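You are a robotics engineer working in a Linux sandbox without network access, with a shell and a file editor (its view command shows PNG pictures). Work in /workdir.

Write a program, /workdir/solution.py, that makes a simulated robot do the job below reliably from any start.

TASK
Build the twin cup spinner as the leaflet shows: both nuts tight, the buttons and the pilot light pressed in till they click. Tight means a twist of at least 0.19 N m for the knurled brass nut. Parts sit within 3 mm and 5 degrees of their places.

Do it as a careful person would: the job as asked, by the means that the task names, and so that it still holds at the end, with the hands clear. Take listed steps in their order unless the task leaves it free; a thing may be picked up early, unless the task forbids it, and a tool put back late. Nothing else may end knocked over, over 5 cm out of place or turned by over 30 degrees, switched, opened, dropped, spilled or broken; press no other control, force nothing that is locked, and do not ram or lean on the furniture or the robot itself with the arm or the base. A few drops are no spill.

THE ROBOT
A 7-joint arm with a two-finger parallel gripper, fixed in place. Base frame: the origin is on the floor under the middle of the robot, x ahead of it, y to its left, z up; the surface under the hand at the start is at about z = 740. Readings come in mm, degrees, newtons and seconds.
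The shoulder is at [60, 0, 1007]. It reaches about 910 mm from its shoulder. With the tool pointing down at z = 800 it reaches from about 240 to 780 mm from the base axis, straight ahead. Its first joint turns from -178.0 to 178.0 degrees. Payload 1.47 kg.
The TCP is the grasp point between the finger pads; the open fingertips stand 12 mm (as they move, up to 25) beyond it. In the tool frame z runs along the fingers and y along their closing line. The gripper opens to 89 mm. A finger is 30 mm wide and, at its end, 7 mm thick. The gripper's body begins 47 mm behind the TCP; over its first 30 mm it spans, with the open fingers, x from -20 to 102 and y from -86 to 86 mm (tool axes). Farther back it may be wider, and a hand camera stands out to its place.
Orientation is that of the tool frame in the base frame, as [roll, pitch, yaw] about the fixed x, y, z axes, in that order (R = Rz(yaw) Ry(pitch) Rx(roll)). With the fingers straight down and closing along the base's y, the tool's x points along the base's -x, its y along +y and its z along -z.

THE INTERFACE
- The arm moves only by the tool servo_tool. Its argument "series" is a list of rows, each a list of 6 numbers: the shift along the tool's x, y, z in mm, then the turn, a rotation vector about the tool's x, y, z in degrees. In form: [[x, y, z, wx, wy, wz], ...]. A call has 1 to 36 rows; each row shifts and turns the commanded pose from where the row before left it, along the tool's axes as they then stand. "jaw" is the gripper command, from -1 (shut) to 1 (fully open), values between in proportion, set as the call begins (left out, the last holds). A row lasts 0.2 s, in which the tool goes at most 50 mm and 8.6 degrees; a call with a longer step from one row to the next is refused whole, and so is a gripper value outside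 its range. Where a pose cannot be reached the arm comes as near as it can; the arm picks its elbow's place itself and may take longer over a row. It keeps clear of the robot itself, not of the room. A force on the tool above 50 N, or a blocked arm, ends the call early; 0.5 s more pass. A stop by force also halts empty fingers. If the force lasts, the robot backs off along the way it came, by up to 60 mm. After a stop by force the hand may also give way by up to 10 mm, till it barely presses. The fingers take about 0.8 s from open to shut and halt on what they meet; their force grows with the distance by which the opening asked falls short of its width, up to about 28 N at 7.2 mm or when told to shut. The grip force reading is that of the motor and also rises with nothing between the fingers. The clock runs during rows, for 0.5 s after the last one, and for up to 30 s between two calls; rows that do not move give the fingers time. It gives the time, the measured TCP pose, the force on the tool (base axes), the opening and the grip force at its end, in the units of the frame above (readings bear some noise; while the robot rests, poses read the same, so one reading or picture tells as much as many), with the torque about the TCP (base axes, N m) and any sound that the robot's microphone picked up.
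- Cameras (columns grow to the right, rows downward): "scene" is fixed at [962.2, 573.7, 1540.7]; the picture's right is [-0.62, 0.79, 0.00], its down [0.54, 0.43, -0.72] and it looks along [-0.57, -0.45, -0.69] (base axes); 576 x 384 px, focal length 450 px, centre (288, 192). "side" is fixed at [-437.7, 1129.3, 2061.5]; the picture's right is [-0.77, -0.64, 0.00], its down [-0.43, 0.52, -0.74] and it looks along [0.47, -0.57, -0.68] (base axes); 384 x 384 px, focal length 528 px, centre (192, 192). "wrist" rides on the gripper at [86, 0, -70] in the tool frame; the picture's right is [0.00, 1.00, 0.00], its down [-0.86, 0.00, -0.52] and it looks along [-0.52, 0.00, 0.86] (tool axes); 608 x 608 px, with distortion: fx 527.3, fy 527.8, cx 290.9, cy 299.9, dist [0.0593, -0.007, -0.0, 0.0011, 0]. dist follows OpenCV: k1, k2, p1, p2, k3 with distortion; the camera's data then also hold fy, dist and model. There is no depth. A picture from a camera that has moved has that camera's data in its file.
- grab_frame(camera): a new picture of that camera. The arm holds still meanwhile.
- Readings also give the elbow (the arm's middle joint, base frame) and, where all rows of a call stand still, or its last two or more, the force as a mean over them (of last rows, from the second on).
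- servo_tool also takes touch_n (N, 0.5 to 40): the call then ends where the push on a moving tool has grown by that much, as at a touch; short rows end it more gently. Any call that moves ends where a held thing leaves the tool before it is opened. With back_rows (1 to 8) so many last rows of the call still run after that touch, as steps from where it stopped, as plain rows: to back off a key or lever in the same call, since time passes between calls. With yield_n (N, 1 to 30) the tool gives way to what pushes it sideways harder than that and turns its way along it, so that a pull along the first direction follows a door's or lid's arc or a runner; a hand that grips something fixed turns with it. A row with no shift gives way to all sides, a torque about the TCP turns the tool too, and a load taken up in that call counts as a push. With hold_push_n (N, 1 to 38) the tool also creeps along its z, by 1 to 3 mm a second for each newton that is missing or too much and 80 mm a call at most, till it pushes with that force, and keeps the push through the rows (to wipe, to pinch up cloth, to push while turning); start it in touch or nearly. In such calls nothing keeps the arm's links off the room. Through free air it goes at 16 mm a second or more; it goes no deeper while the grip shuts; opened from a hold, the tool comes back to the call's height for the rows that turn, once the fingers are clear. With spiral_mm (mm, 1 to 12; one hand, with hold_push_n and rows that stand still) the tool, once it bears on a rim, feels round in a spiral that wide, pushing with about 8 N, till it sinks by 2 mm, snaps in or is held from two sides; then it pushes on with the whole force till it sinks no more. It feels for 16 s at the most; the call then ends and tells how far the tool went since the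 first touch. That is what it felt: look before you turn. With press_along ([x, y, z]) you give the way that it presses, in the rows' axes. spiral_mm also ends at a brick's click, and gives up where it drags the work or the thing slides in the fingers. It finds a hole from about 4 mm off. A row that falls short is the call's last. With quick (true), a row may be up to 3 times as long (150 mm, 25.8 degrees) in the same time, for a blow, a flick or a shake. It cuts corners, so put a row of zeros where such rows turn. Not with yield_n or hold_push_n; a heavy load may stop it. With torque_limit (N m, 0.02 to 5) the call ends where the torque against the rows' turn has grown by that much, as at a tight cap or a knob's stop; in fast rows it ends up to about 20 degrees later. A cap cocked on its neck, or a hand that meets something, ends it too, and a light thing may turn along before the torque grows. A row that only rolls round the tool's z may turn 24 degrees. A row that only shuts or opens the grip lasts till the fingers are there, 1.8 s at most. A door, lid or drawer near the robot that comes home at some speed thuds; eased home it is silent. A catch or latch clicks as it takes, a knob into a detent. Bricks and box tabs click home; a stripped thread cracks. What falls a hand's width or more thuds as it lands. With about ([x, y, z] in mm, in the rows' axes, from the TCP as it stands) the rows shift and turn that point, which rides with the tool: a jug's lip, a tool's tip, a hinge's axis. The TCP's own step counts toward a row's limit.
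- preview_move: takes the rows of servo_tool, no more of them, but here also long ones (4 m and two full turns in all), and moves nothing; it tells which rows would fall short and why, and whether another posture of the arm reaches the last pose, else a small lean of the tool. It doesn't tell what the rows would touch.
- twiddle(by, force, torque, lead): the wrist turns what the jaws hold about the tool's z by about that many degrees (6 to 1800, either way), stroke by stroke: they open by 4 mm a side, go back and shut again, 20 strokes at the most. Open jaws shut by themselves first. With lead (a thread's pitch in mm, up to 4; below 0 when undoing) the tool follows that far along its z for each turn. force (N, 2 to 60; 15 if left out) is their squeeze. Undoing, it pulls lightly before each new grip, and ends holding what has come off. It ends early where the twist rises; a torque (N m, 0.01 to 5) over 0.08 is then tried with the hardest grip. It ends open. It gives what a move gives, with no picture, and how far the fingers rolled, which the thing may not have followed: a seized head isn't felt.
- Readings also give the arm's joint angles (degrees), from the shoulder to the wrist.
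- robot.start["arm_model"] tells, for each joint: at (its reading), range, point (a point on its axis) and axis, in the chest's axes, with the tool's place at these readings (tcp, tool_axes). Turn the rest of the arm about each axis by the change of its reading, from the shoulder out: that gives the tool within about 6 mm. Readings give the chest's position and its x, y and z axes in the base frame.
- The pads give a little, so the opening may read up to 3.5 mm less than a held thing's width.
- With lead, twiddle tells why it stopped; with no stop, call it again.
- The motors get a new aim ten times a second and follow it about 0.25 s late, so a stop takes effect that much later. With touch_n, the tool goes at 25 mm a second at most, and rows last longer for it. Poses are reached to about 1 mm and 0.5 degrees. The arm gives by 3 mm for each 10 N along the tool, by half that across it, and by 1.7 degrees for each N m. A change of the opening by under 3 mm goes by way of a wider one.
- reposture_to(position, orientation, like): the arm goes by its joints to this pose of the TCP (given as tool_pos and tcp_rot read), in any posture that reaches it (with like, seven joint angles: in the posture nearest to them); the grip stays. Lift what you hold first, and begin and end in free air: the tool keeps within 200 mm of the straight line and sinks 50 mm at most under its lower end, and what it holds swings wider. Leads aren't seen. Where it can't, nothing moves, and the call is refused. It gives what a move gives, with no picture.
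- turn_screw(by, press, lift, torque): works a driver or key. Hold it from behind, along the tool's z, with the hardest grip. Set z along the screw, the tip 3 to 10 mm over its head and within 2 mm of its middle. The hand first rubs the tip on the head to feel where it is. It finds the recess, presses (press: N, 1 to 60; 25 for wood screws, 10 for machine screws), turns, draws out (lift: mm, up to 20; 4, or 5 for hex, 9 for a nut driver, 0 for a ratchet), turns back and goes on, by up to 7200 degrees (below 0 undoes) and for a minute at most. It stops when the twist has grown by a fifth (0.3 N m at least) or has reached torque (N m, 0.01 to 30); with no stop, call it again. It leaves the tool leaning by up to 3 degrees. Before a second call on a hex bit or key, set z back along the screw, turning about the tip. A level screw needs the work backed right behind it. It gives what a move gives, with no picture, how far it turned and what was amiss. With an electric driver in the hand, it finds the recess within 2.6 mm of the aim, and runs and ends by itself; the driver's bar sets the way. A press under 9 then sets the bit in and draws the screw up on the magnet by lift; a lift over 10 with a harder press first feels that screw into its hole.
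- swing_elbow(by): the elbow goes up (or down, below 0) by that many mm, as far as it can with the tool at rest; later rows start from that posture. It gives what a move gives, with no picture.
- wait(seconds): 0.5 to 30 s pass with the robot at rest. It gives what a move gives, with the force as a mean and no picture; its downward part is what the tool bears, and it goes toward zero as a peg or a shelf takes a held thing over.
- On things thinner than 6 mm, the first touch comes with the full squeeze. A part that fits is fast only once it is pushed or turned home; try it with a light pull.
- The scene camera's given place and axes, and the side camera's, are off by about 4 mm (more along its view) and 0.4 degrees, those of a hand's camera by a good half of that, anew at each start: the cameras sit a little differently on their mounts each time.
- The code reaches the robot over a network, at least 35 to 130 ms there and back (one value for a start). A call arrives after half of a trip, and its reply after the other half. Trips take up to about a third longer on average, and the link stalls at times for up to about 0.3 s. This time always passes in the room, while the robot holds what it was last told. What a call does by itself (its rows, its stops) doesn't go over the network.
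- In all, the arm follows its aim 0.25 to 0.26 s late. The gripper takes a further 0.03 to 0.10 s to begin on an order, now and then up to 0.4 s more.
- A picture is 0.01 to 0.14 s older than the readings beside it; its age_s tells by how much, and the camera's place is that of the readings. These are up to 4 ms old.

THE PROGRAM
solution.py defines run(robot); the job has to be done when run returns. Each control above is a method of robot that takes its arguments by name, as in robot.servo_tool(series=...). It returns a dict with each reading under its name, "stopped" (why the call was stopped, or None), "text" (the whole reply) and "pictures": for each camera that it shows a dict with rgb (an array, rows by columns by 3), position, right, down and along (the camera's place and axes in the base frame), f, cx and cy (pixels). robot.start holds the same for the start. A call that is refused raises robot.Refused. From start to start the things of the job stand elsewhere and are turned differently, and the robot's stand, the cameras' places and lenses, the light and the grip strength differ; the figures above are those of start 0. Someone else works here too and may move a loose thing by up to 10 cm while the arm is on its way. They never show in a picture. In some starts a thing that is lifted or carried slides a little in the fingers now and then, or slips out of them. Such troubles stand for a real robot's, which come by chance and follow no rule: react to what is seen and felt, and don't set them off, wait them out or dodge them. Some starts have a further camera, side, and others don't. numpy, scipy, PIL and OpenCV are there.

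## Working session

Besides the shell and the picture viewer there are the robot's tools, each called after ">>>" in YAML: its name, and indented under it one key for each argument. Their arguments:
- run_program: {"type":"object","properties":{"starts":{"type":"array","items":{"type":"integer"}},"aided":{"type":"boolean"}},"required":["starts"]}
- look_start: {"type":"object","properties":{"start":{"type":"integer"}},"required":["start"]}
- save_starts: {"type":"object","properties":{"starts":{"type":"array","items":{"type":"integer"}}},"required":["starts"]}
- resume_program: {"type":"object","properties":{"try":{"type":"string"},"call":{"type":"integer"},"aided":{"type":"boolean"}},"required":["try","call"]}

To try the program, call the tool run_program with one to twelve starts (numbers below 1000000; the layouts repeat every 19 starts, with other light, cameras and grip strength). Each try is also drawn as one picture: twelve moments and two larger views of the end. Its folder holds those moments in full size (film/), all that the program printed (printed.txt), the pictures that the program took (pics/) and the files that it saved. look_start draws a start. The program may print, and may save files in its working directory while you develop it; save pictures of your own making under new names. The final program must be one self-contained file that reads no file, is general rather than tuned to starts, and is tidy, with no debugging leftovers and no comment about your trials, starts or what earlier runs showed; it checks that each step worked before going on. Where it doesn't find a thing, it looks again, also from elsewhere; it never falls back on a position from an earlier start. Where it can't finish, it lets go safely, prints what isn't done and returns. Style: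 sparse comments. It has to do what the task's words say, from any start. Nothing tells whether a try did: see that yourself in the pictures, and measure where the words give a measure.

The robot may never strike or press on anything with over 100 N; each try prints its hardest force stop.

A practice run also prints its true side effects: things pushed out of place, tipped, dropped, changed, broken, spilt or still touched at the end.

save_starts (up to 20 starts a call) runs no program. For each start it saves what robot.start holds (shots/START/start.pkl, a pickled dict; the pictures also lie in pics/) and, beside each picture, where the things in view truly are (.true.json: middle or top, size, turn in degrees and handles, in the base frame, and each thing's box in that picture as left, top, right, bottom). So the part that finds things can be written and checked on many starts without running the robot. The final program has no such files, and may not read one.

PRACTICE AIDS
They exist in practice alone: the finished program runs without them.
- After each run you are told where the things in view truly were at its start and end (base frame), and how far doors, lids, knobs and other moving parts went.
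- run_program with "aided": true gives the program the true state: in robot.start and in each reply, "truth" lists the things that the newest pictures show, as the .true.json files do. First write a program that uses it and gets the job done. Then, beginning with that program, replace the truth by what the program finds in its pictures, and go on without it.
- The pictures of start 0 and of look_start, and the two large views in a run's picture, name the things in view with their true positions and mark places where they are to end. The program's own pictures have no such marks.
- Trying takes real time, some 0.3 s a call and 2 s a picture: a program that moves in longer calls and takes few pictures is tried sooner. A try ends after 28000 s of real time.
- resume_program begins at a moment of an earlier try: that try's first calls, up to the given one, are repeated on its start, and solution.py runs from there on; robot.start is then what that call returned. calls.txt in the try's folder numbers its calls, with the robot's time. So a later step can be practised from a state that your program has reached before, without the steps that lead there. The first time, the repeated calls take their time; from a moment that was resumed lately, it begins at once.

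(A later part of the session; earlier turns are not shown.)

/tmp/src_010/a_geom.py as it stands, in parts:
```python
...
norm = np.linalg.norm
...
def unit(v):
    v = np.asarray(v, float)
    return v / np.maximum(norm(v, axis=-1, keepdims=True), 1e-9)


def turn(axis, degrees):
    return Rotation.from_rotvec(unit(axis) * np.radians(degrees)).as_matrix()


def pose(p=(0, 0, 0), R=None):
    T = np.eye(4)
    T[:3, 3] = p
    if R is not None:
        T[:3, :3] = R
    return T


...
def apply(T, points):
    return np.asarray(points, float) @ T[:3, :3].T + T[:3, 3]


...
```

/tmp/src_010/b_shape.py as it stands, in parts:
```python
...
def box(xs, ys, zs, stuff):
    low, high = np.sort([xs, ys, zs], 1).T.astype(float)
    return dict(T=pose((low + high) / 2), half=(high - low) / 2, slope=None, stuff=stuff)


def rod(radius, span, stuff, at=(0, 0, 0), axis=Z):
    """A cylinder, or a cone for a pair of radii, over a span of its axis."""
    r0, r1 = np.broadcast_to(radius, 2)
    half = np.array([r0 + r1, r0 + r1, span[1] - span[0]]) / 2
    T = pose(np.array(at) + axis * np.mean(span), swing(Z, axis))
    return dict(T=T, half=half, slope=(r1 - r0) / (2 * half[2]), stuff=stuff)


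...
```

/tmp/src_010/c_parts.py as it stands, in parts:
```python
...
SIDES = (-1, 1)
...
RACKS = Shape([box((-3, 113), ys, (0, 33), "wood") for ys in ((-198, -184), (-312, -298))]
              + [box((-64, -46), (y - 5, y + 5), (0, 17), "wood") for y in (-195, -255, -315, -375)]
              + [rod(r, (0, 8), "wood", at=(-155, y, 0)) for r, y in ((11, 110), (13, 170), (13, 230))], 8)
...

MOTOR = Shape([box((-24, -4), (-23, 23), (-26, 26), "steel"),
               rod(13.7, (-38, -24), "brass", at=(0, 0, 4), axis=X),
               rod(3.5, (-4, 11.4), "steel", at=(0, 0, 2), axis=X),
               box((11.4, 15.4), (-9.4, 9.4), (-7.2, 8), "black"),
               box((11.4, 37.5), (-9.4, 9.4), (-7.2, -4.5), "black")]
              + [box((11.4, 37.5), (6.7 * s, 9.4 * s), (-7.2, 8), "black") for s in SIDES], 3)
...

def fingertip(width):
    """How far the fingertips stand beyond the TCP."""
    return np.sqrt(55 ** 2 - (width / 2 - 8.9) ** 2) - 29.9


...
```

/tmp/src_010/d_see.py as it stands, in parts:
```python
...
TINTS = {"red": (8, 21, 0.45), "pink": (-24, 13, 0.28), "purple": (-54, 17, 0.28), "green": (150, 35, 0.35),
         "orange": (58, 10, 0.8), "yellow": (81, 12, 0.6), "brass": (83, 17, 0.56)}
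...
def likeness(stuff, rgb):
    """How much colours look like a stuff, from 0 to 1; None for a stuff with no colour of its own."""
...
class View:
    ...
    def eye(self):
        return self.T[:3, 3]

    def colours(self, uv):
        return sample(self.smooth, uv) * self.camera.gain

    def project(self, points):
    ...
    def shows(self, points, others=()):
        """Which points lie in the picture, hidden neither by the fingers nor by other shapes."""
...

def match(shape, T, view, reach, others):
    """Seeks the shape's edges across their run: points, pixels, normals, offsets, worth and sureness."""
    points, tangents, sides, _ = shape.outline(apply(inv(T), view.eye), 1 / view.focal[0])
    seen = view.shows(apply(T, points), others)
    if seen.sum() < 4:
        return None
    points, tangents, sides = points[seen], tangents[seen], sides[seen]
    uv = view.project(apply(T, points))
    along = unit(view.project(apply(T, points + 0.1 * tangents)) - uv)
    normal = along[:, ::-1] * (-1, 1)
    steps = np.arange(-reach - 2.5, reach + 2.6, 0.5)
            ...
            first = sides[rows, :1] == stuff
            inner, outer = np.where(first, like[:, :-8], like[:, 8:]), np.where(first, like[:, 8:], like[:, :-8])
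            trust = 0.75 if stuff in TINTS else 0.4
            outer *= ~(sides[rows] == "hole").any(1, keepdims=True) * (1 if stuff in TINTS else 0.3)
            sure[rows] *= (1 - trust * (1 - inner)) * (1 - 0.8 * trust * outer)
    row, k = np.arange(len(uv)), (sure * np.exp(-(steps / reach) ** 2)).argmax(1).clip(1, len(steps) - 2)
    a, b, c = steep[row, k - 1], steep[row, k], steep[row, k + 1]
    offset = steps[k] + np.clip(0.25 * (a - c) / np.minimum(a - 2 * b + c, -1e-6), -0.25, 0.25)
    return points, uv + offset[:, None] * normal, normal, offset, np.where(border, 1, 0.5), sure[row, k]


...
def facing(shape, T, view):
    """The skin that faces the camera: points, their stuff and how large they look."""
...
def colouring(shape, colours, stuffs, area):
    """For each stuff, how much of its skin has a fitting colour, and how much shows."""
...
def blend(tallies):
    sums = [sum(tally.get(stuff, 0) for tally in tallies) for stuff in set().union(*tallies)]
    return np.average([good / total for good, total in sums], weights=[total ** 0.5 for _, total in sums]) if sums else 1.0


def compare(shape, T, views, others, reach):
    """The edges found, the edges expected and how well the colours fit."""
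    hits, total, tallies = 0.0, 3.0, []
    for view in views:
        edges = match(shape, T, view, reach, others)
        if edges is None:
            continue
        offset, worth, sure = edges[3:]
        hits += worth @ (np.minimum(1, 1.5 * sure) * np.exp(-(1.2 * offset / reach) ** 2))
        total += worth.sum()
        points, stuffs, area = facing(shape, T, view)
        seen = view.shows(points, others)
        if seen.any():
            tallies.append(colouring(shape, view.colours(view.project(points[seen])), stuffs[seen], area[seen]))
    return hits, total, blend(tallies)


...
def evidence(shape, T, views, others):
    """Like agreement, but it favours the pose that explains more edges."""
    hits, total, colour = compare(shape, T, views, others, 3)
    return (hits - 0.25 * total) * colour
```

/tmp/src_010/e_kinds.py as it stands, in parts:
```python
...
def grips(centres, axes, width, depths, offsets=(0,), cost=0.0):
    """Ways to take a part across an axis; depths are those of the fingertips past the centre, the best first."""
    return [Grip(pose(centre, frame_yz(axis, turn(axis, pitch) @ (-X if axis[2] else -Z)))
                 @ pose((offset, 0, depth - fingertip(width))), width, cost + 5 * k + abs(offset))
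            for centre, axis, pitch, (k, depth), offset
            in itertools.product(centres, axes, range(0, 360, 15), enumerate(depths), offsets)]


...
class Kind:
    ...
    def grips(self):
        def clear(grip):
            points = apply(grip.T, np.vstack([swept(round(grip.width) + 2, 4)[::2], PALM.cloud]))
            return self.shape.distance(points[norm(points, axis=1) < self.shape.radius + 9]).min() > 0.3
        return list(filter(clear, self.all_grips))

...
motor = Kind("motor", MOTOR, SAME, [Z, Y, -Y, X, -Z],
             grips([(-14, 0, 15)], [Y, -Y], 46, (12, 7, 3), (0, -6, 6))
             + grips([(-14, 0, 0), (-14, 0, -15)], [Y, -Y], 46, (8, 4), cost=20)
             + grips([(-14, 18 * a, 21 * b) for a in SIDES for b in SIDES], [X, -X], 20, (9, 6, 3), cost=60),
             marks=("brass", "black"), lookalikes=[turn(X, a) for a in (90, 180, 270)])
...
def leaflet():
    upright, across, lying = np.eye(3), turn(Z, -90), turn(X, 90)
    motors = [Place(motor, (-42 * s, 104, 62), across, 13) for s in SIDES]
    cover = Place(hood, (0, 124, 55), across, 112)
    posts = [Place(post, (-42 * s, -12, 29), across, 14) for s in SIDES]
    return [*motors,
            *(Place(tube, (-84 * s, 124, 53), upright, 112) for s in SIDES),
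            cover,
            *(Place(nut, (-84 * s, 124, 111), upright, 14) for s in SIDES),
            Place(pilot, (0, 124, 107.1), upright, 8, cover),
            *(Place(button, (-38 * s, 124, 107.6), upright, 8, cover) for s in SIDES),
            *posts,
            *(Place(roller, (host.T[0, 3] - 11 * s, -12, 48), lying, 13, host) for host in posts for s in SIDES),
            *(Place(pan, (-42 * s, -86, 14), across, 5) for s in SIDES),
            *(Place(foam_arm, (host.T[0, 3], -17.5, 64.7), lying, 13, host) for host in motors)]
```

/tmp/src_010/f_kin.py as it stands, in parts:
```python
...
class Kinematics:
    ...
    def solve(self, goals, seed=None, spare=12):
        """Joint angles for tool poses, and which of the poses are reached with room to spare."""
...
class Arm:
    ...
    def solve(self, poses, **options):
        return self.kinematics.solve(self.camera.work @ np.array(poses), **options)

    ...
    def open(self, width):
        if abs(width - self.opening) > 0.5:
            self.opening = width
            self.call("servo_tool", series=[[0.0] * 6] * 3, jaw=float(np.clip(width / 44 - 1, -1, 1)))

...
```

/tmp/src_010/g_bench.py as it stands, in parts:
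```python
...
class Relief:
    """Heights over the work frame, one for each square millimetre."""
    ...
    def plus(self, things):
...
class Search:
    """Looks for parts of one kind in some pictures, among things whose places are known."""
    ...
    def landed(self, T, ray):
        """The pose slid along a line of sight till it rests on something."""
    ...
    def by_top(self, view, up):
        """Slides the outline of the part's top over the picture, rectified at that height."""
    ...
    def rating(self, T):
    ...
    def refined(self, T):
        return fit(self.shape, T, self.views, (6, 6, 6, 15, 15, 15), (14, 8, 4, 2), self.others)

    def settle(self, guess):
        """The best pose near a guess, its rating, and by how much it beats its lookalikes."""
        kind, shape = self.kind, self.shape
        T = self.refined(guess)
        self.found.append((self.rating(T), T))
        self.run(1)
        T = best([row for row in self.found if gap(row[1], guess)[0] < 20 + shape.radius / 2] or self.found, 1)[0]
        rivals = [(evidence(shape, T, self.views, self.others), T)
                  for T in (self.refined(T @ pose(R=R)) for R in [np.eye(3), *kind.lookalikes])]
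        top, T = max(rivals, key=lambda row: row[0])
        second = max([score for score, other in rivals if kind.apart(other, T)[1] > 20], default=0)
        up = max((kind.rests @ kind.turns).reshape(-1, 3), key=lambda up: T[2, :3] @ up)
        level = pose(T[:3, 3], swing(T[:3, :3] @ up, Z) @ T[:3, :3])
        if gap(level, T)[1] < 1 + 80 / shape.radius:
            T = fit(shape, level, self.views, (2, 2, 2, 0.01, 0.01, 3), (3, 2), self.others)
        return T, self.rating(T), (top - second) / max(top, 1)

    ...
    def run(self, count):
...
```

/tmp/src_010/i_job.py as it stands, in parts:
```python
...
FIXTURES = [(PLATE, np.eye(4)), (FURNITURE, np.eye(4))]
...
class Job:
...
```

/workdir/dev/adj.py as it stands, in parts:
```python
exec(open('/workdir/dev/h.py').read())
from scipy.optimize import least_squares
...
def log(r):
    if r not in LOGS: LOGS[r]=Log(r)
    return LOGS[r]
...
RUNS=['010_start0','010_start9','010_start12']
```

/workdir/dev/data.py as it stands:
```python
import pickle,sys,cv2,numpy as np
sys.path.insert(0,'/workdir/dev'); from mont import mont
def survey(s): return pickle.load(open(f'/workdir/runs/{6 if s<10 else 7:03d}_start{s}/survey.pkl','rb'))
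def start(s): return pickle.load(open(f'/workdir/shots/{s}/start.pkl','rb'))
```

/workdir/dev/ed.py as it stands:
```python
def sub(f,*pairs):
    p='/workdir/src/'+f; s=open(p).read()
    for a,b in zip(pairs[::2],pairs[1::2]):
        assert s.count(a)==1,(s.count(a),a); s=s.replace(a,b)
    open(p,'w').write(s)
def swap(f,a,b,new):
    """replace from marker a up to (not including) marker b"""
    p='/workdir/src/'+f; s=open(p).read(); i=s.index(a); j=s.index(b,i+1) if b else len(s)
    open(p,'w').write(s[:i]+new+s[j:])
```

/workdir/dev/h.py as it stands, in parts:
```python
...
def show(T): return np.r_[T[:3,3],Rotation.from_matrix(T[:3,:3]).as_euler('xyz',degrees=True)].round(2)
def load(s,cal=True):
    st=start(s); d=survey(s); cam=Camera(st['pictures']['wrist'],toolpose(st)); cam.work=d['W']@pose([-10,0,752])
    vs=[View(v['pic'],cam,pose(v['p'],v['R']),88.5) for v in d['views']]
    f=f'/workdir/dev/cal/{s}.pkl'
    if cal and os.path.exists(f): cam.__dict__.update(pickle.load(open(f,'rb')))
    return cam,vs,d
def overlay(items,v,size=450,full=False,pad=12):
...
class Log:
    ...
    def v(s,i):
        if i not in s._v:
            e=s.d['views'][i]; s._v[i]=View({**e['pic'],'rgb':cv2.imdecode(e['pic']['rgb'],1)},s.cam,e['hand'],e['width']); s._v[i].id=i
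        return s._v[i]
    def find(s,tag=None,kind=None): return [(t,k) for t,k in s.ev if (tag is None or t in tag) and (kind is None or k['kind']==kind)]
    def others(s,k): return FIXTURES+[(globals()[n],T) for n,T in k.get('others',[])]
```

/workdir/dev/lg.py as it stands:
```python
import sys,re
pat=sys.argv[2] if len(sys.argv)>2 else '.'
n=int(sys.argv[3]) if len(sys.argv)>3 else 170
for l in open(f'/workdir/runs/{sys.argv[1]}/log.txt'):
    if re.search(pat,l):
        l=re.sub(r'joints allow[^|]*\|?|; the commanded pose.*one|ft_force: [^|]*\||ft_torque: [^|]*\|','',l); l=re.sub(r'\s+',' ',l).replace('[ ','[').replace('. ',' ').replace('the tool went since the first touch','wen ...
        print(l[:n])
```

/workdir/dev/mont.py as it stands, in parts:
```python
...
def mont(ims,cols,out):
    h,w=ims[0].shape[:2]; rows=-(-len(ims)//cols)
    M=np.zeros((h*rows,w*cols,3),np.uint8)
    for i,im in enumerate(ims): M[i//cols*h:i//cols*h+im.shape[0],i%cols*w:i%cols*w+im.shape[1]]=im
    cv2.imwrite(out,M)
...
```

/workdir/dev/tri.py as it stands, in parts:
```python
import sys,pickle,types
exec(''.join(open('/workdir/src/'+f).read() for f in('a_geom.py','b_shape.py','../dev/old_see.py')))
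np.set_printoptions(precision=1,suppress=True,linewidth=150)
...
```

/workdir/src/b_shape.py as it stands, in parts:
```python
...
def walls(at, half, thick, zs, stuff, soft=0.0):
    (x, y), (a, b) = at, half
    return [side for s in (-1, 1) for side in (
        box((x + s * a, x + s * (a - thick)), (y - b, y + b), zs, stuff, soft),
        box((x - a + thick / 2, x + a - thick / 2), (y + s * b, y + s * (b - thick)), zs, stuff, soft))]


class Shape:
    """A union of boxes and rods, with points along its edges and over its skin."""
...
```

View /tmp/m.png

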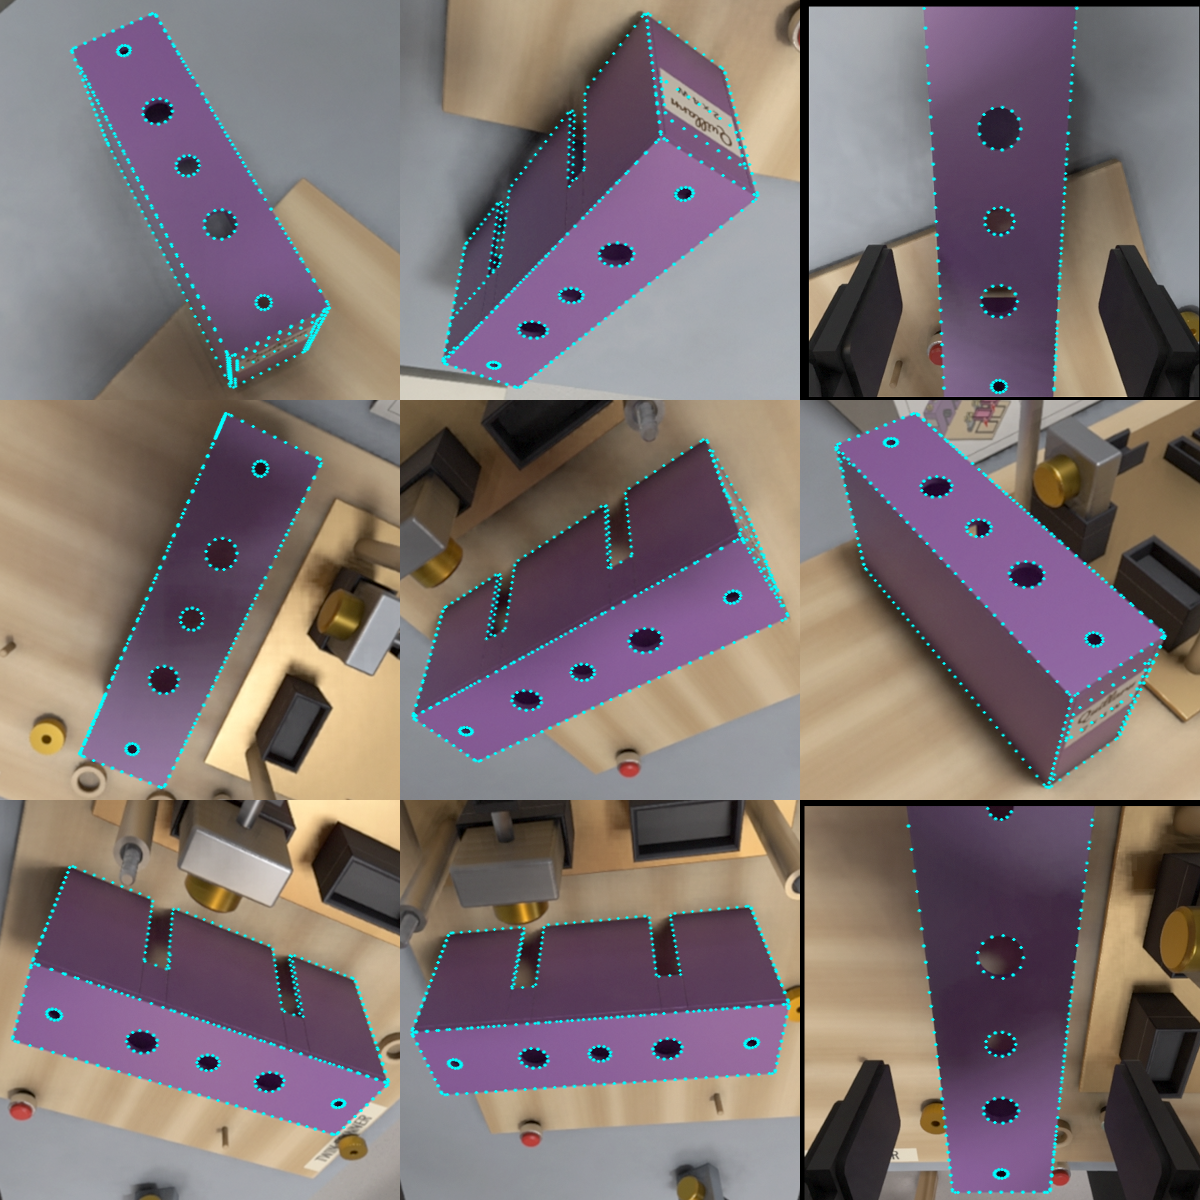

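View /tmp/m2.png

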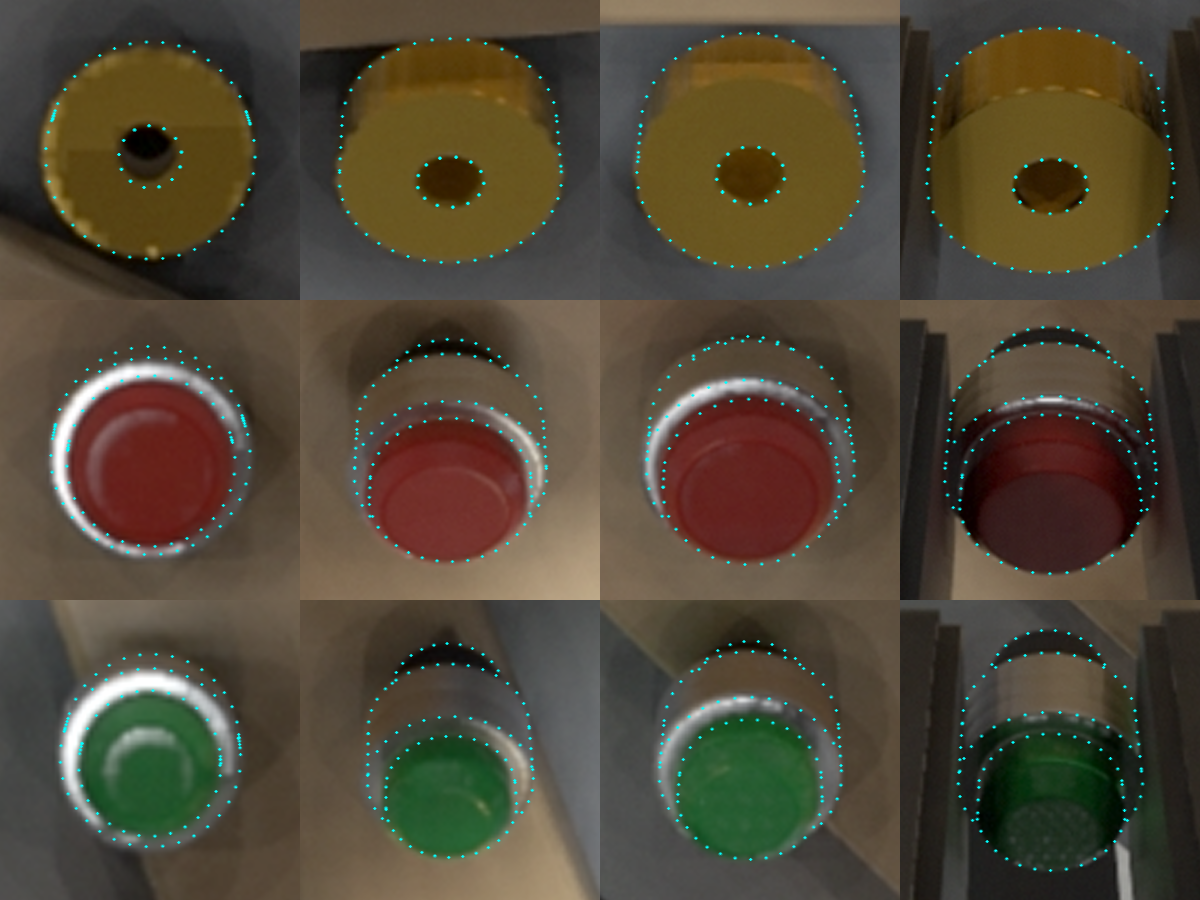

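```bash
cd /workdir && cat > /tmp/e.py <<'EOF'
exec(open('/workdir/dev/ed.py').read())
swap('c_parts.py','MOTOR = Shape','def fingertip','''MOTOR = Shape([box((-22, -2), (-23, 23), (-26, 26), "steel", 2),
               rod(13.5, (-38, -22), "brass", 3, at=(0, 0, 4), axis=X),
               rod(3, (-2, 12), "steel", at=(0, 0, 2), axis=X),
               box((12, 16), (-9.45, 9.45), (-7.2, 8), "black"),
               box((12, 38), (-9.45, 9.45), (-7.2, -4.5), "black")]
              + [box((12, 38), (6.7 * s, 9.45 * s), (-7.2, 8), "black") for s in SIDES], 3)

TUBE = Shape([rod(6.92, (-47, 47), "steel")] + [rod(4.3, (47 * s - 0.05, 47 * s + 0.05), "hole") for s in SIDES], 3.5)

HOOD = Shape([box((-26.5, 26.5), (-100, 100), (46, 49), "purple"),
              box((-26.5, -23.5), (-100, 100), (-49, 49), "purple"),
              box((23.5, 26.5), (-100, 100), (16.5, 49), "purple"),
              box((-22.3, 22.3), (-100.05, -99.95), (-12, 18), "label")]
             + [box((23.5, 26.5), ys, (-49, 49), "purple") for ys in ((-100, -49), (-35, 35), (49, 100))]
             + [box((-26.5, 26.5), (97 * s, 100 * s), (-49, 49), "purple") for s in SIDES]
             + [rod(r, (48.95, 49.05), "hole", at=(0, y, 0))
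                for r, y in ((3.6, -84), (8.1, -38), (6.1, 0), (8.1, 38), (3.6, 84))], 6)

NUT = Shape([rod(12.45, (-2.9, 7), "brass"), rod(7, (-7, -2.9), "brass")]
            + [rod(3.7, (7 * s - 0.05, 7 * s + 0.05), "hole") for s in SIDES], 2)

BUTTON = Shape([rod(7.8, (-11, -3.5), "black", 1), rod(10.65, (-3.5, 4.9), "steel"), rod(8.85, (4.9, 9.7), "red", 1.2)], 1.8)

PILOT = Shape([rod(5.7, (-11, -3.1), "black", 1), rod(8.25, (-3.1, 5.1), "steel"), rod(6.35, (5.1, 10), "green", 1.3)], 1.5)

POST = Shape([box((-5, 5), (-20.9, 20.9), (-23, 15.4), "grey")]
             + [box((-5, 5), ys, (-23, 22.4), "grey") for ys in ((-20.9, -14.5), (-7.5, 7.5), (14.5, 20.9))], 2.3)

ROLLER = Shape([rod(3, (-5.8, 5.8), "steel")] + [rod(8.9, span, "yellow", 1.2) for span in ((5.8, 13.5), (-13.5, -5.8))], 1.8)

PAN = Shape([box((-39.8, 39.8), (-26.9, 26.9), (-8, -5.3), "pink", 3.8),
             *walls((0, 0), (39.8, 26.9), 2.8, (-5.4, 8.2), "pink", 1)], 4)

FOAM_ARM = Shape([box((-5.9, 5.9), (-5.9, 5.9), (-105, -80), "steel"), rod(10.9, (-80, 34.4), "white"),
                  rod(23.8, (34.4, 94.2), "orange"), rod((23.8, 18.7), (94.2, 105), "orange")], 3.5)


''')
sub('e_kinds.py','grips([(-14, 0, 15)]','grips([(-12, 0, 15)]','[(-14, 0, 0), (-14, 0, -15)]','[(-12, 0, 0), (-12, 0, -15)]','[(-14, 18 * a','[(-12, 18 * a',
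 '(-42 * s, 104, 62)','(-42 * s, 106, 62)','-12, 48), lying','-12, 47.5), lying','-17.5, 64.7)','-16.7, 64)')
swap('d_see.py','def compare(',None,'''def hits(edges, reach):
    offset, _, sure = edges[3:]
    return np.minimum(1, 1.5 * sure) * np.exp(-(1.2 * offset / reach) ** 2)


def agreement(shape, T, views, others=(), reach=2):
    """How well the pictures bear out a pose, from 0 to 1."""
    found, expected, tallies = 0.0, 3.0, []
    for view in views:
        edges = match(shape, T, view, reach, others)
        if edges is None:
            continue
        found += edges.worth @ hits(edges, reach)
        expected += edges.worth.sum()
        points, stuffs, area = facing(shape, T, view)
        seen = view.shows(points, others)
        if seen.any():
            tallies.append(colouring(shape, view.colours(view.project(points[seen])), stuffs[seen], area[seen]))
    return found / expected * blend(tallies)


def duel(shape, poses, views, others):
    """By how many edge points the first of two poses beats the second, where their outlines differ."""
    lead = 0.0
    for view in views:
        both = [match(shape, T, view, 3, others) for T in poses]
        if None not in both:
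            a, b = (view.project(apply(T, edges.points)) for T, edges in zip(poses, both))
            span = 0.8 * shape.pitch * view.focal[0] / norm(poses[0][:3, 3] - view.eye)
            for sign, edges, apart in ((1, both[0], b - a[:, None]), (-1, both[1], a - b[:, None])):
                shared = (np.abs(apart @ edges.normal[..., None])[..., 0] < 2) & (norm(apart, axis=2) < span + 2)
                lead += sign * (hits(edges, 3) - 0.3 * edges.worth ** 0.5)[~shared.any(1)].sum()
    return lead


''')
sub('d_see.py','''def match(shape, T, view, reach, others):
    """Seeks the shape's edges across their run: points, pixels, normals, offsets, worth and sureness."""
''','''Edges = collections.namedtuple("Edges", "points pixels normal offset worth sure")


def match(shape, T, view, reach, others):
    """Seeks the shape's edges in a picture, up to reach pixels across their run."""
''','return points, uv + offset[:, None] * normal, normal, offset, np.where(border, 1, 0.5), sure[row, k]','return Edges(points, uv + offset[:, None] * normal, normal, offset, np.where(border, 1, 0.5), sure[row, k])',
'''    offset, _, sure = edges[3:]
    return np.minimum(1, 1.5 * sure) * np.exp(-(1.2 * offset / reach) ** 2)''','''    return np.minimum(1, 1.5 * edges.sure) * np.exp(-(1.2 * edges.offset / reach) ** 2)''',
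'if None not in both:','if all(both):')
sub('g_bench.py','''        rivals = [(evidence(shape, T, self.views, self.others), T)
                  for T in (self.refined(T @ pose(R=R)) for R in [np.eye(3), *kind.lookalikes])]
        top, T = max(rivals, key=lambda row: row[0])
        second = max([score for score, other in rivals if kind.apart(other, T)[1] > 20], default=0)
''','''        rivals = [self.refined(T @ pose(R=R)) for R in [np.eye(3), *kind.lookalikes]]
        ratings = [self.rating(T) for T in rivals]
        rivals = [(rating, T) for rating, T in zip(ratings, rivals) if rating >= 0.6 * max(ratings)]
        leads = [(min([duel(shape, (T, other), self.views, self.others) for _, other in rivals
                       if kind.apart(other, T)[1] > 12], default=99) + 20 * (rating - max(ratings)), T) for rating, T in rivals]
        lead, T = max(leads, key=lambda row: row[0])
''','return T, self.rating(T), (top - second) / max(top, 1)','return T, self.rating(T), lead')
EOF
python3 /tmp/e.py; cat > dev/t6.py <<'EOF'
# re-run the close identification on logged views
exec(open('/workdir/dev/h.py').read())
KINDS={k.name:k for k in list(globals().values()) if isinstance(k,Kind)}
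ground=Relief().plus(FIXTURES+[(RACKS,np.eye(4))])
for r in sys.argv[2:]:
    L=Log(r)
    for t,k in L.find(('inspect',)):
        if sys.argv[1]!='all' and k['kind'] not in sys.argv[1].split(','): continue
        kind=KINDS[k['kind']]; o=L.others(k); t0=time.time()
        T,sc,lead=Search(kind,[L.v(i) for i in k['views']],o,ground.plus(o[2:])).settle(k['T0'])
        print(r[4:],kind.name,len(k['views']),show(T).round(1),f'{sc:.2f} {lead:.1f} {time.time()-t0:.1f}s')
EOF
export OMP_NUM_THREADS=1 OPENBLAS_NUM_THREADS=1; time python3 dev/t6.py "motor,hood,nut,roller post,drip pan" 010_start0 010_start9 010_start12
```

```text
start0 motor 2 [-184.9  384.9   26.2   -0.     0.   -66.5] 0.61 27.4 0.5s
start0 motor 2 [-151.4  468.1   14.2    0.     0.  -179. ] 0.54 20.2 0.5s
start0 hood 2 [ 57.9 448.1  45.9  -5.1  -2.  -21.6] 0.65 29.6 0.9s
start0 nut 2 [156.7 255.8  -4.3  -0.    0.    4.5] 0.71 20.5 0.2s
start0 nut 2 [-147.6  260.3    7.7    0.     0.     4.8] 0.75 13.1 0.2s
start0 roller post 2 [ 164.5   88.8   39.4  101.2    7.  -175.8] 0.30 99.0 1.0s
start0 roller post 2 [-159.8   20.1   23.7   -0.     0.    89.6] 0.73 25.7 0.4s
start9 motor 2 [116.4 303.2  26.   -0.    0.  -63.7] 0.61 30.7 0.5s
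start9 motor 2 [-139.2  477.7   13.7   -0.    -0.   127.2] 0.53 23.5 0.4s
start9 hood 2 [ 10.1 218.   48.2  -0.   -0.  -90. ] 0.74 16.2 1.5s
start9 hood 3 [ 10.2 218.   48.2  -0.   -0.  -89.9] 0.65 28.1 1.7s
start9 hood 4 [ 10.2 218.1  48.3  -0.   -0.  -89.9] 0.65 43.1 2.2s
start9 hood 5 [ 10.2 218.1  48.4  -0.   -0.  -90. ] 0.66 59.3 2.6s
start9 nut 2 [-132.2  270.9    7.    -0.     0.    15.8] 0.74 13.3 0.2s
start9 nut 2 [-196.   348.1    7.2    0.    -0.    -3.3] 0.71 14.5 0.2s
start9 roller post 2 [-160.1   20.    23.2   -0.     0.    89.9] 0.65 11.5 0.6s
start9 roller post 3 [-159.8   19.9   23.    -0.    -0.    90. ] 0.70 31.5 0.6s
start9 roller post 2 [-159.9  -50.    23.    -0.     0.    89.8] 0.68 18.7 0.5s
start9 roller post 3 [-159.9  -50.    23.     0.     0.    90. ] 0.72 17.7 0.7s
start9 roller post 4 [-159.9  -49.9   23.     0.     0.    89.9] 0.73 35.8 1.0s
start9 roller post 5 [-159.9  -49.9   23.    -0.     0.    89.8] 0.74 46.6 1.3s
start9 drip pan 2 [-175.4 -216.     8.2   -0.     0.  -170.5] 0.69 76.2 0.2s
start9 drip pan 2 [-129.7 -224.4   40.2  159.5  -90.    50.7] 0.29 17.3 1.5s
start9 drip pan 3 [-129.6 -224.3   40.1  114.   -90.    96.6] 0.29 0.5 2.3s
start12 motor 2 [-19.1 -10.5  51.5  95.2 -41.6 177.5] 0.22 -0.6 12.0s
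start12 motor 2 [-131.6  357.8   26.     0.    -0.    97.3] 0.71 10.6 1.4s
start12 motor 2 [-86.  455.   13.8   0.    0.  174.5] 0.72 17.9 0.4s
real	0m37.447s
user	0m37.269s
sys	0m0.187s
```

```bash
cd /workdir && cat dev/t3.py dev/t5.py; cat > /tmp/a.py <<'EOF'
exec(open('/workdir/dev/h.py').read())
L=Log('010_start0'); ims=[]
T=pose((-160,-50,23),turn(Z,90))
ground=Relief().plus(FIXTURES+[(RACKS,np.eye(4))])
vs=[L.v(i) for i in range(8,21)]
S=Search(post,vs,FIXTURES,ground)
print(S.rating(T))
for v in S.facing(T):
    g=[S.landed(t,unit(t[:3,3]-v.eye)) for t in S.by_top(v,Z)]
    print(v.id,agreement(POST,T,[v]),[(show(t)[[0,1,2,5]].round().tolist(),round(float(agreement(POST,t,[v],FIXTURES,5)),2)) for t in g]); ims.append(overlay([(POST,T)],v,500,True))
L=Log('010_start12'); k=L.find(('inspect',))[0][1]
vs=[L.v(i) for i in range(10,23)]
S=Search(motor,vs,FIXTURES,ground)
for v in S.facing(k['T0']): ims.append(overlay([(MOTOR,k['T0'])],v,500,pad=60))
mont(ims[:6],3,'/tmp/m.png')
EOF
export OMP_NUM_THREADS=1 OPENBLAS_NUM_THREADS=1; python3 /tmp/a.py
```

```text
exec(open('/workdir/dev/h.py').read())
FIX=[(PLATE,np.eye(4)),(FURNITURE,np.eye(4))]
t=time.time(); ground=Relief().plus(FIX); print('relief',time.time()-t)
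only=os.environ.get('K')
for s in map(int,sys.argv[1:]):
    cam,vs,d=load(s); others=list(FIX); ims=[]; line=f'{s}:'
    for kind,n in((hood,1),(foam_arm,2),(pan,2),(motor,2),(roller,4),(tube,2),(post,2),(nut,2),(button,2),(pilot,1)):
        if only and kind.name.split()[-1] not in only: continue
        t=time.time(); S=Search(kind,vs,others,ground); f=S.run(n)
        tr=[apply(inv(cam.work),x['centre']) for x in d['truth'] if x['name'].endswith(kind.name)]
        line+=f' {kind.name.split()[-1]}['+' '.join(('|' if i==n else '')+f'{sc:.2f}'[1:]+(f'({min(norm(T[:3,3]-c) for c in tr):.0f})' if tr and i<n and kind is not nut else '') for i,(sc,T) in enumerate(f))+f']{time.time()-t:.0f}s'
        for sc,T in f[:n]:
            others.append((kind.shape,T))
            if kind not in(roller,foam_arm,tube,post):
                v=min(vs,key=lambda v:norm(v.project(T[:3,3])-[300,260])); im=overlay([(kind.shape,T)],v,200); cv2.putText(im,f'{s} {sc:.2f} t{angle(T[:3,2],Z):.0f}',(2,12),0,.45,(255,255,255)); ims.append(im)
    print(line,flush=True)
    if ims: mont(ims,10,f'/workdir/pics/det{s}.png')
exec(open('/workdir/dev/h.py').read())
import types
def LOG(*a,**k): pass
def SHOW(T): return show(T)
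for s in map(int,sys.argv[1:]):
    cam,vs,d=load(s); job=Job(types.SimpleNamespace(start=start(s))); job.arm.camera=cam
    f=f'/workdir/dev/cal/parts{s}.pkl'; t=time.time()
    if os.path.exists(f):
        for p,T in zip(job.parts,pickle.load(open(f,'rb'))): p.T=T
    else: job.spot(vs); pickle.dump([p.T for p in job.parts],open(f,'wb'))
    print(s,'spot',round(time.time()-t))
    for place,part in zip(job.places,job.parts):
        if part.T is None: print('missing',part.kind.name)
        else:
            if part.kind is pan and part.T[2,2]<0: part.T=part.T@pose(R=FLIP)
            for _ in range(4):
                t=time.time(); T,m=job.planner(part).transfer(part.kind,part.T,place)
                print(' ',part.kind.name,T[:3,3].round(),round(angle(T[:3,2],Z)),m and (m.final,m.grip.width,m.opening,m.grip.cost,'lean',round(angle((T@m.grip.T)[:3,2],-Z)),round(angle((m.target@m.grip.T)[:3,2],-Z)),m.target[:3,3].round().tolist()),round(time.time()-t,1),flush=True)
                if not m or m.final: break
                part.T=m.target
        part.T=place.T; place.part=part
0.6158787645418341
8 0.5275166791128222 [([-160.0, -50.0, 23.0, 90.0], 0.62), ([-160.0, 21.0, 23.0, 90.0], 0.5), ([-52.0, -12.0, 43.0, 90.0], 0.0), ([26.0, -12.0, 43.0, 90.0], 0.06), ([-76.0, 122.0, 29.0, 171.0], 0.0)]
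9 0.7301119026869934 [([6.0, -396.0, 23.0, 90.0], 0.01), ([-97.0, -80.0, 29.0, 0.0], 0.0), ([24.0, -197.0, 56.0, 90.0], 0.16), ([-227.0, -171.0, 11.0, 0.0], 0.07), ([-252.0, -414.0, 11.0, 171.0], 0.03)]
```

View /tmp/m.png

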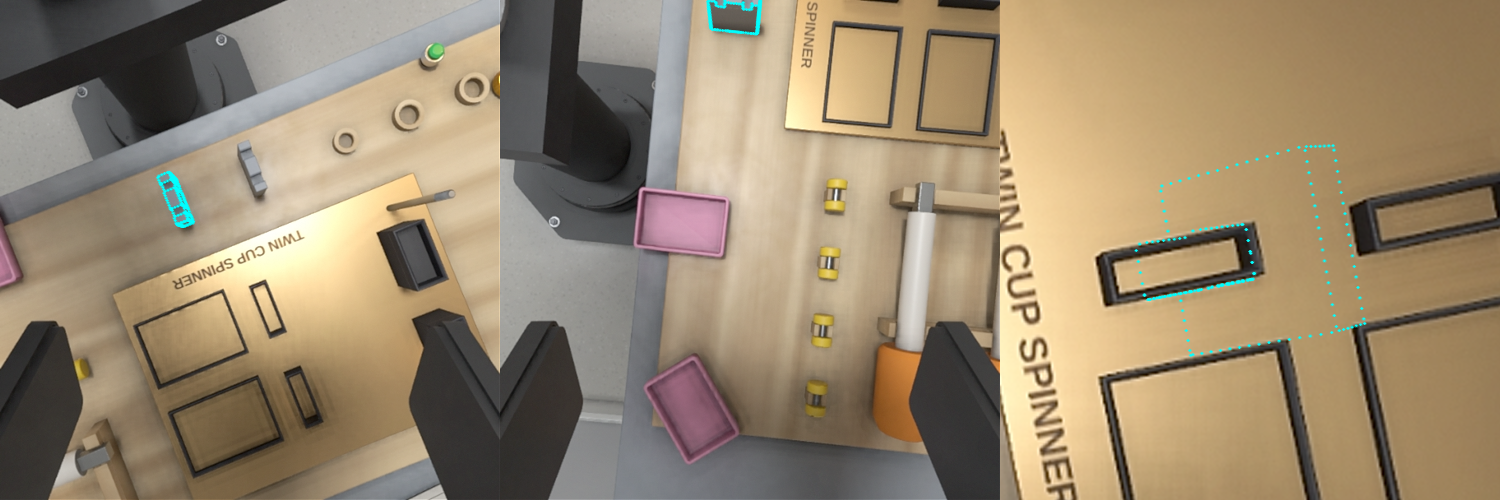

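```bash
cd /workdir && python3 dev/lg.py 010_start9 . 200 | grep -v -e File -e '\^' | sed -n '/place 16/,/Traceback/p'; tail -8 runs/010_start9/calls.txt | cut -c1-260; python3 -c "
import pickle;d=pickle.load(open('shots/0/start.pkl','rb'));print(d['arm_model']['range'])"
```

```text
[656|1770s] ==== place 16 drip pan robot time 1295.50 [52.3, 11.3, 2.3, 120.4, -0.7, 48.0, 10.2] 
[664|1781s] inspect drip pan 2 [-175.5 -216.1 7.7 180 0 -170.5] 0.62 0.16 [131, 132] 
[664|1781s] plan False [-213.5 -222.5 25.9 180 30 -170.5] [-114.2 -215.9 78.5 180 -60 -150 ] 54 72.00 
[668|1788s] pregrasp [-0.2 -0 -0.1 -0.1 -0.1 -0.1] 0.66 [133] 
[670|1792s] closed 53.80 54 [0.1 0.7 -0 0.1 -0.1 -0.1] [0.3, 0.7, -0.8] 
[673|1798s] inhand [-1.6 0.1 1.3 0.2 -0.1 0.2] [-1.64 -0.09 1.22] 0.71 [-0.1, 0.5, -0.5] [0.02, 0.01, -0.03] [134] 
[678|1811s] inhand [-1.5 -0 -0.1 -0.1 1.1 0.1] [-0.77 -0.06 0.39] 0.30 [0.2, 0.0, -0.8] [0.04, 0.0, -0.01] [135] 
[687|1829s] lower [0.13 0.48 -1.73] [-0.3, -0.2, 1.5] True 
[696|1842s] inspect drip pan 2 [-128.6 -224.2 38.7 38.9 -90 170 ] 0.28 0.03 [136, 137] 
[699|1849s] inspect drip pan 3 [-128.3 -224.8 38.7 -24.9 -90 -125 ] 0.30 0.16 [136, 137, 138] 
[699|1850s] plan False [-110.9 -214.6 49.2 180 -60 -149.9] [-85.5 310 28.2 180 30 180 ] 54 72.00 
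[704|1856s] pregrasp [-0 0.1 -0 0 0 0 ] 0.21 [139] 
[706|1863s] closed 54.00 54 [-0.3 -1.1 1.1 -0 -0 0.2] [-0.2, 0.8, 0.3] 
[709|1868s] inhand [0.3 0 0.9 0 0.7 0.1] [0.54 0.01 0.85] 0.25 [0.2, -0.5, -0.3] [-0.02, 0.0, 0.0] [140] 
[714|1886s] inhand [-0.8 0 0.9 -0 -0.5 -0 ] [-1.03 0.03 0.94] 0.34 [0.1, -1.1, 4.8] [0.02, 0.04, 0.0] [141] 
[716|1897s] TROUBLE the arm fell short 
[716|1897s] Traceback (most recent call last): 
709 1378.0 s grab_frame
710 1380.0 s servo_tool
711 1386.3 s reposture_to
712 1388.5 s servo_tool
713 1389.6 s wait
714 1389.8 s grab_frame
715 1391.2 s servo_tool
716 1392.4 s servo_tool
[[-175.0, 175.0], [-116.0, 118.0], [-175.0, 175.0], [-3.0, 181.0], [-175.0, 175.0], [-95.0, 178.0], [-175.0, 175.0]]
```

```bash
cd /workdir && ls runs/010_start9 runs/010_start9/film | head -30; cat > /tmp/a.py <<'EOF'
exec(open('/workdir/dev/h.py').read())
L=Log('010_start9')
ev=L.find(kind='drip pan')
ims=[overlay([(PAN,k['T'])],L.v(k['views'][-1]),400,True) for t,k in ev[-4:]]
print([show(L.v(k['views'][-1]).tool) for t,k in ev[-2:]])
f=sorted(glob.glob('/workdir/runs/010_start9/film/*'))[-1]
im=cv2.imread(f); ims.append(cv2.resize(im,(400,400*im.shape[0]//im.shape[1])))
mont(ims,3,'/tmp/m.png')
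import types
job=Job(types.SimpleNamespace(start=start(9))); job.arm.camera=L.cam
print(np.degrees(job.arm.solve([L.v(141).tool])[0]))
EOF
export OMP_NUM_THREADS=1 OPENBLAS_NUM_THREADS=1; python3 /tmp/a.py
```

```text
runs/010_start9:
calls.txt
film
film.png
log.pkl
log.txt
pics
printed.txt
solution.py

runs/010_start9/film:
00_0s.png
01_35s.png
02_59s.png
03_130s.png
04_186s.png
05_262s.png
06_329s.png
07_551s.png
08_862s.png
09_1120s.png
10_1242s.png
11_1392s.png
[array([-110.75, -215.08,   74.04, -179.78,  -60.01, -150.33]), array([-83.3 , 310.65,  49.93, 179.61,  31.2 , 179.7 ])]
[[ 93.38  30.76  -5.04 110.81 -52.02  23.8  -89.59]]
```

View /tmp/m.png

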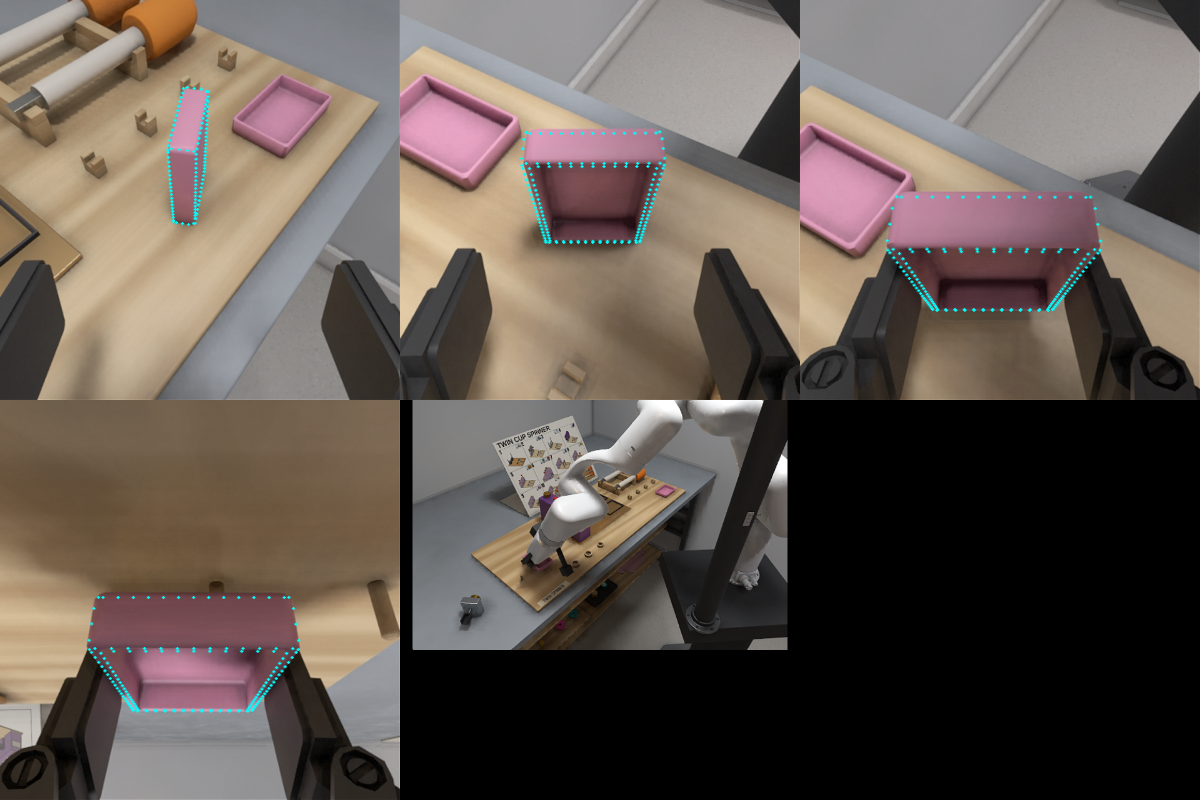

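```bash
cd /workdir && cat > /tmp/a.py <<'EOF'
exec(open('/workdir/dev/adj.py').read())
L=log('010_start9'); ims=[]
RK=Shape(RACKS.solids+[rod(3,(0,30),'wood',at=(-80,y,0)) for y in(320,380)],3)
for i in (141,45,46,138,127,109): ims.append(overlay([(RK,np.eye(4))],L.v(i),450,True))
mont(ims,3,'/tmp/m.png')
KINDS={k.name:k for k in list(globals().values()) if isinstance(k,Kind)}
for name,stuff in (('drip pan','pink'),('hood','purple'),('roller','yellow'),('nut','brass'),('motor','brass'),('pilot light','green'),('button','red')):
    rows=[]
    for r in RUNS:
        for t,k in log(r).find(kind=name):
            for i in k['views']:
                v=log(r).v(i); P,st,a=facing(KINDS[name].shape,k['T'],v); ok=(st==stuff)&v.shows(P,log(r).others(k))
                if ok.sum()<5: continue
                c=v.colours(v.project(P[ok])); lg=np.log(c+4); A,B=lg[:,0]-lg[:,1],lg[:,1]-lg[:,2]
                rows.append((np.median(np.degrees(np.arctan2(B,A))),np.median(np.hypot(A,B)),likeness(stuff,c).mean()))
    print(name,TINTS[stuff],np.percentile(rows,[0,10,50,90,100],axis=0).T.round(2).tolist())
EOF
export OMP_NUM_THREADS=1 OPENBLAS_NUM_THREADS=1; python3 /tmp/a.py
```

```text
drip pan (-24, 13, 0.28) [[-26.27, -25.19, -18.19, -8.87, -5.0], [0.51, 0.51, 0.55, 0.58, 0.59], [0.3, 0.38, 0.71, 1.0, 1.0]]
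hood (-54, 17, 0.28) [[-53.31, -51.81, -49.01, -39.3, -36.4], [0.45, 0.46, 0.6, 0.66, 0.68], [0.48, 0.56, 0.9, 0.97, 0.99]]
roller (81, 12, 0.6) [[75.9, 76.21, 78.14, 79.1, 79.45], [1.19, 1.23, 1.3, 1.36, 1.43], [0.81, 0.87, 0.95, 0.99, 1.0]]
nut (83, 17, 0.56) [[75.27, 75.69, 76.18, 76.5, 76.85], [1.1, 1.13, 1.26, 1.32, 1.43], [0.59, 0.61, 0.92, 0.94, 0.95]]
motor (83, 17, 0.56) [[48.51, 72.34, 74.39, 76.08, 76.45], [0.16, 0.91, 1.12, 1.3, 1.42], [0.0, 0.63, 0.82, 0.9, 0.94]]
pilot light (150, 35, 0.35) [[127.11, 135.45, 141.39, 143.09, 146.07], [0.59, 0.83, 1.14, 1.26, 1.29], [0.53, 0.79, 0.89, 1.0, 1.0]]
button (8, 21, 0.45) [[1.69, 3.01, 4.96, 7.84, 8.4], [0.64, 0.82, 1.15, 1.29, 1.35], [0.67, 0.88, 0.97, 1.0, 1.0]]
```

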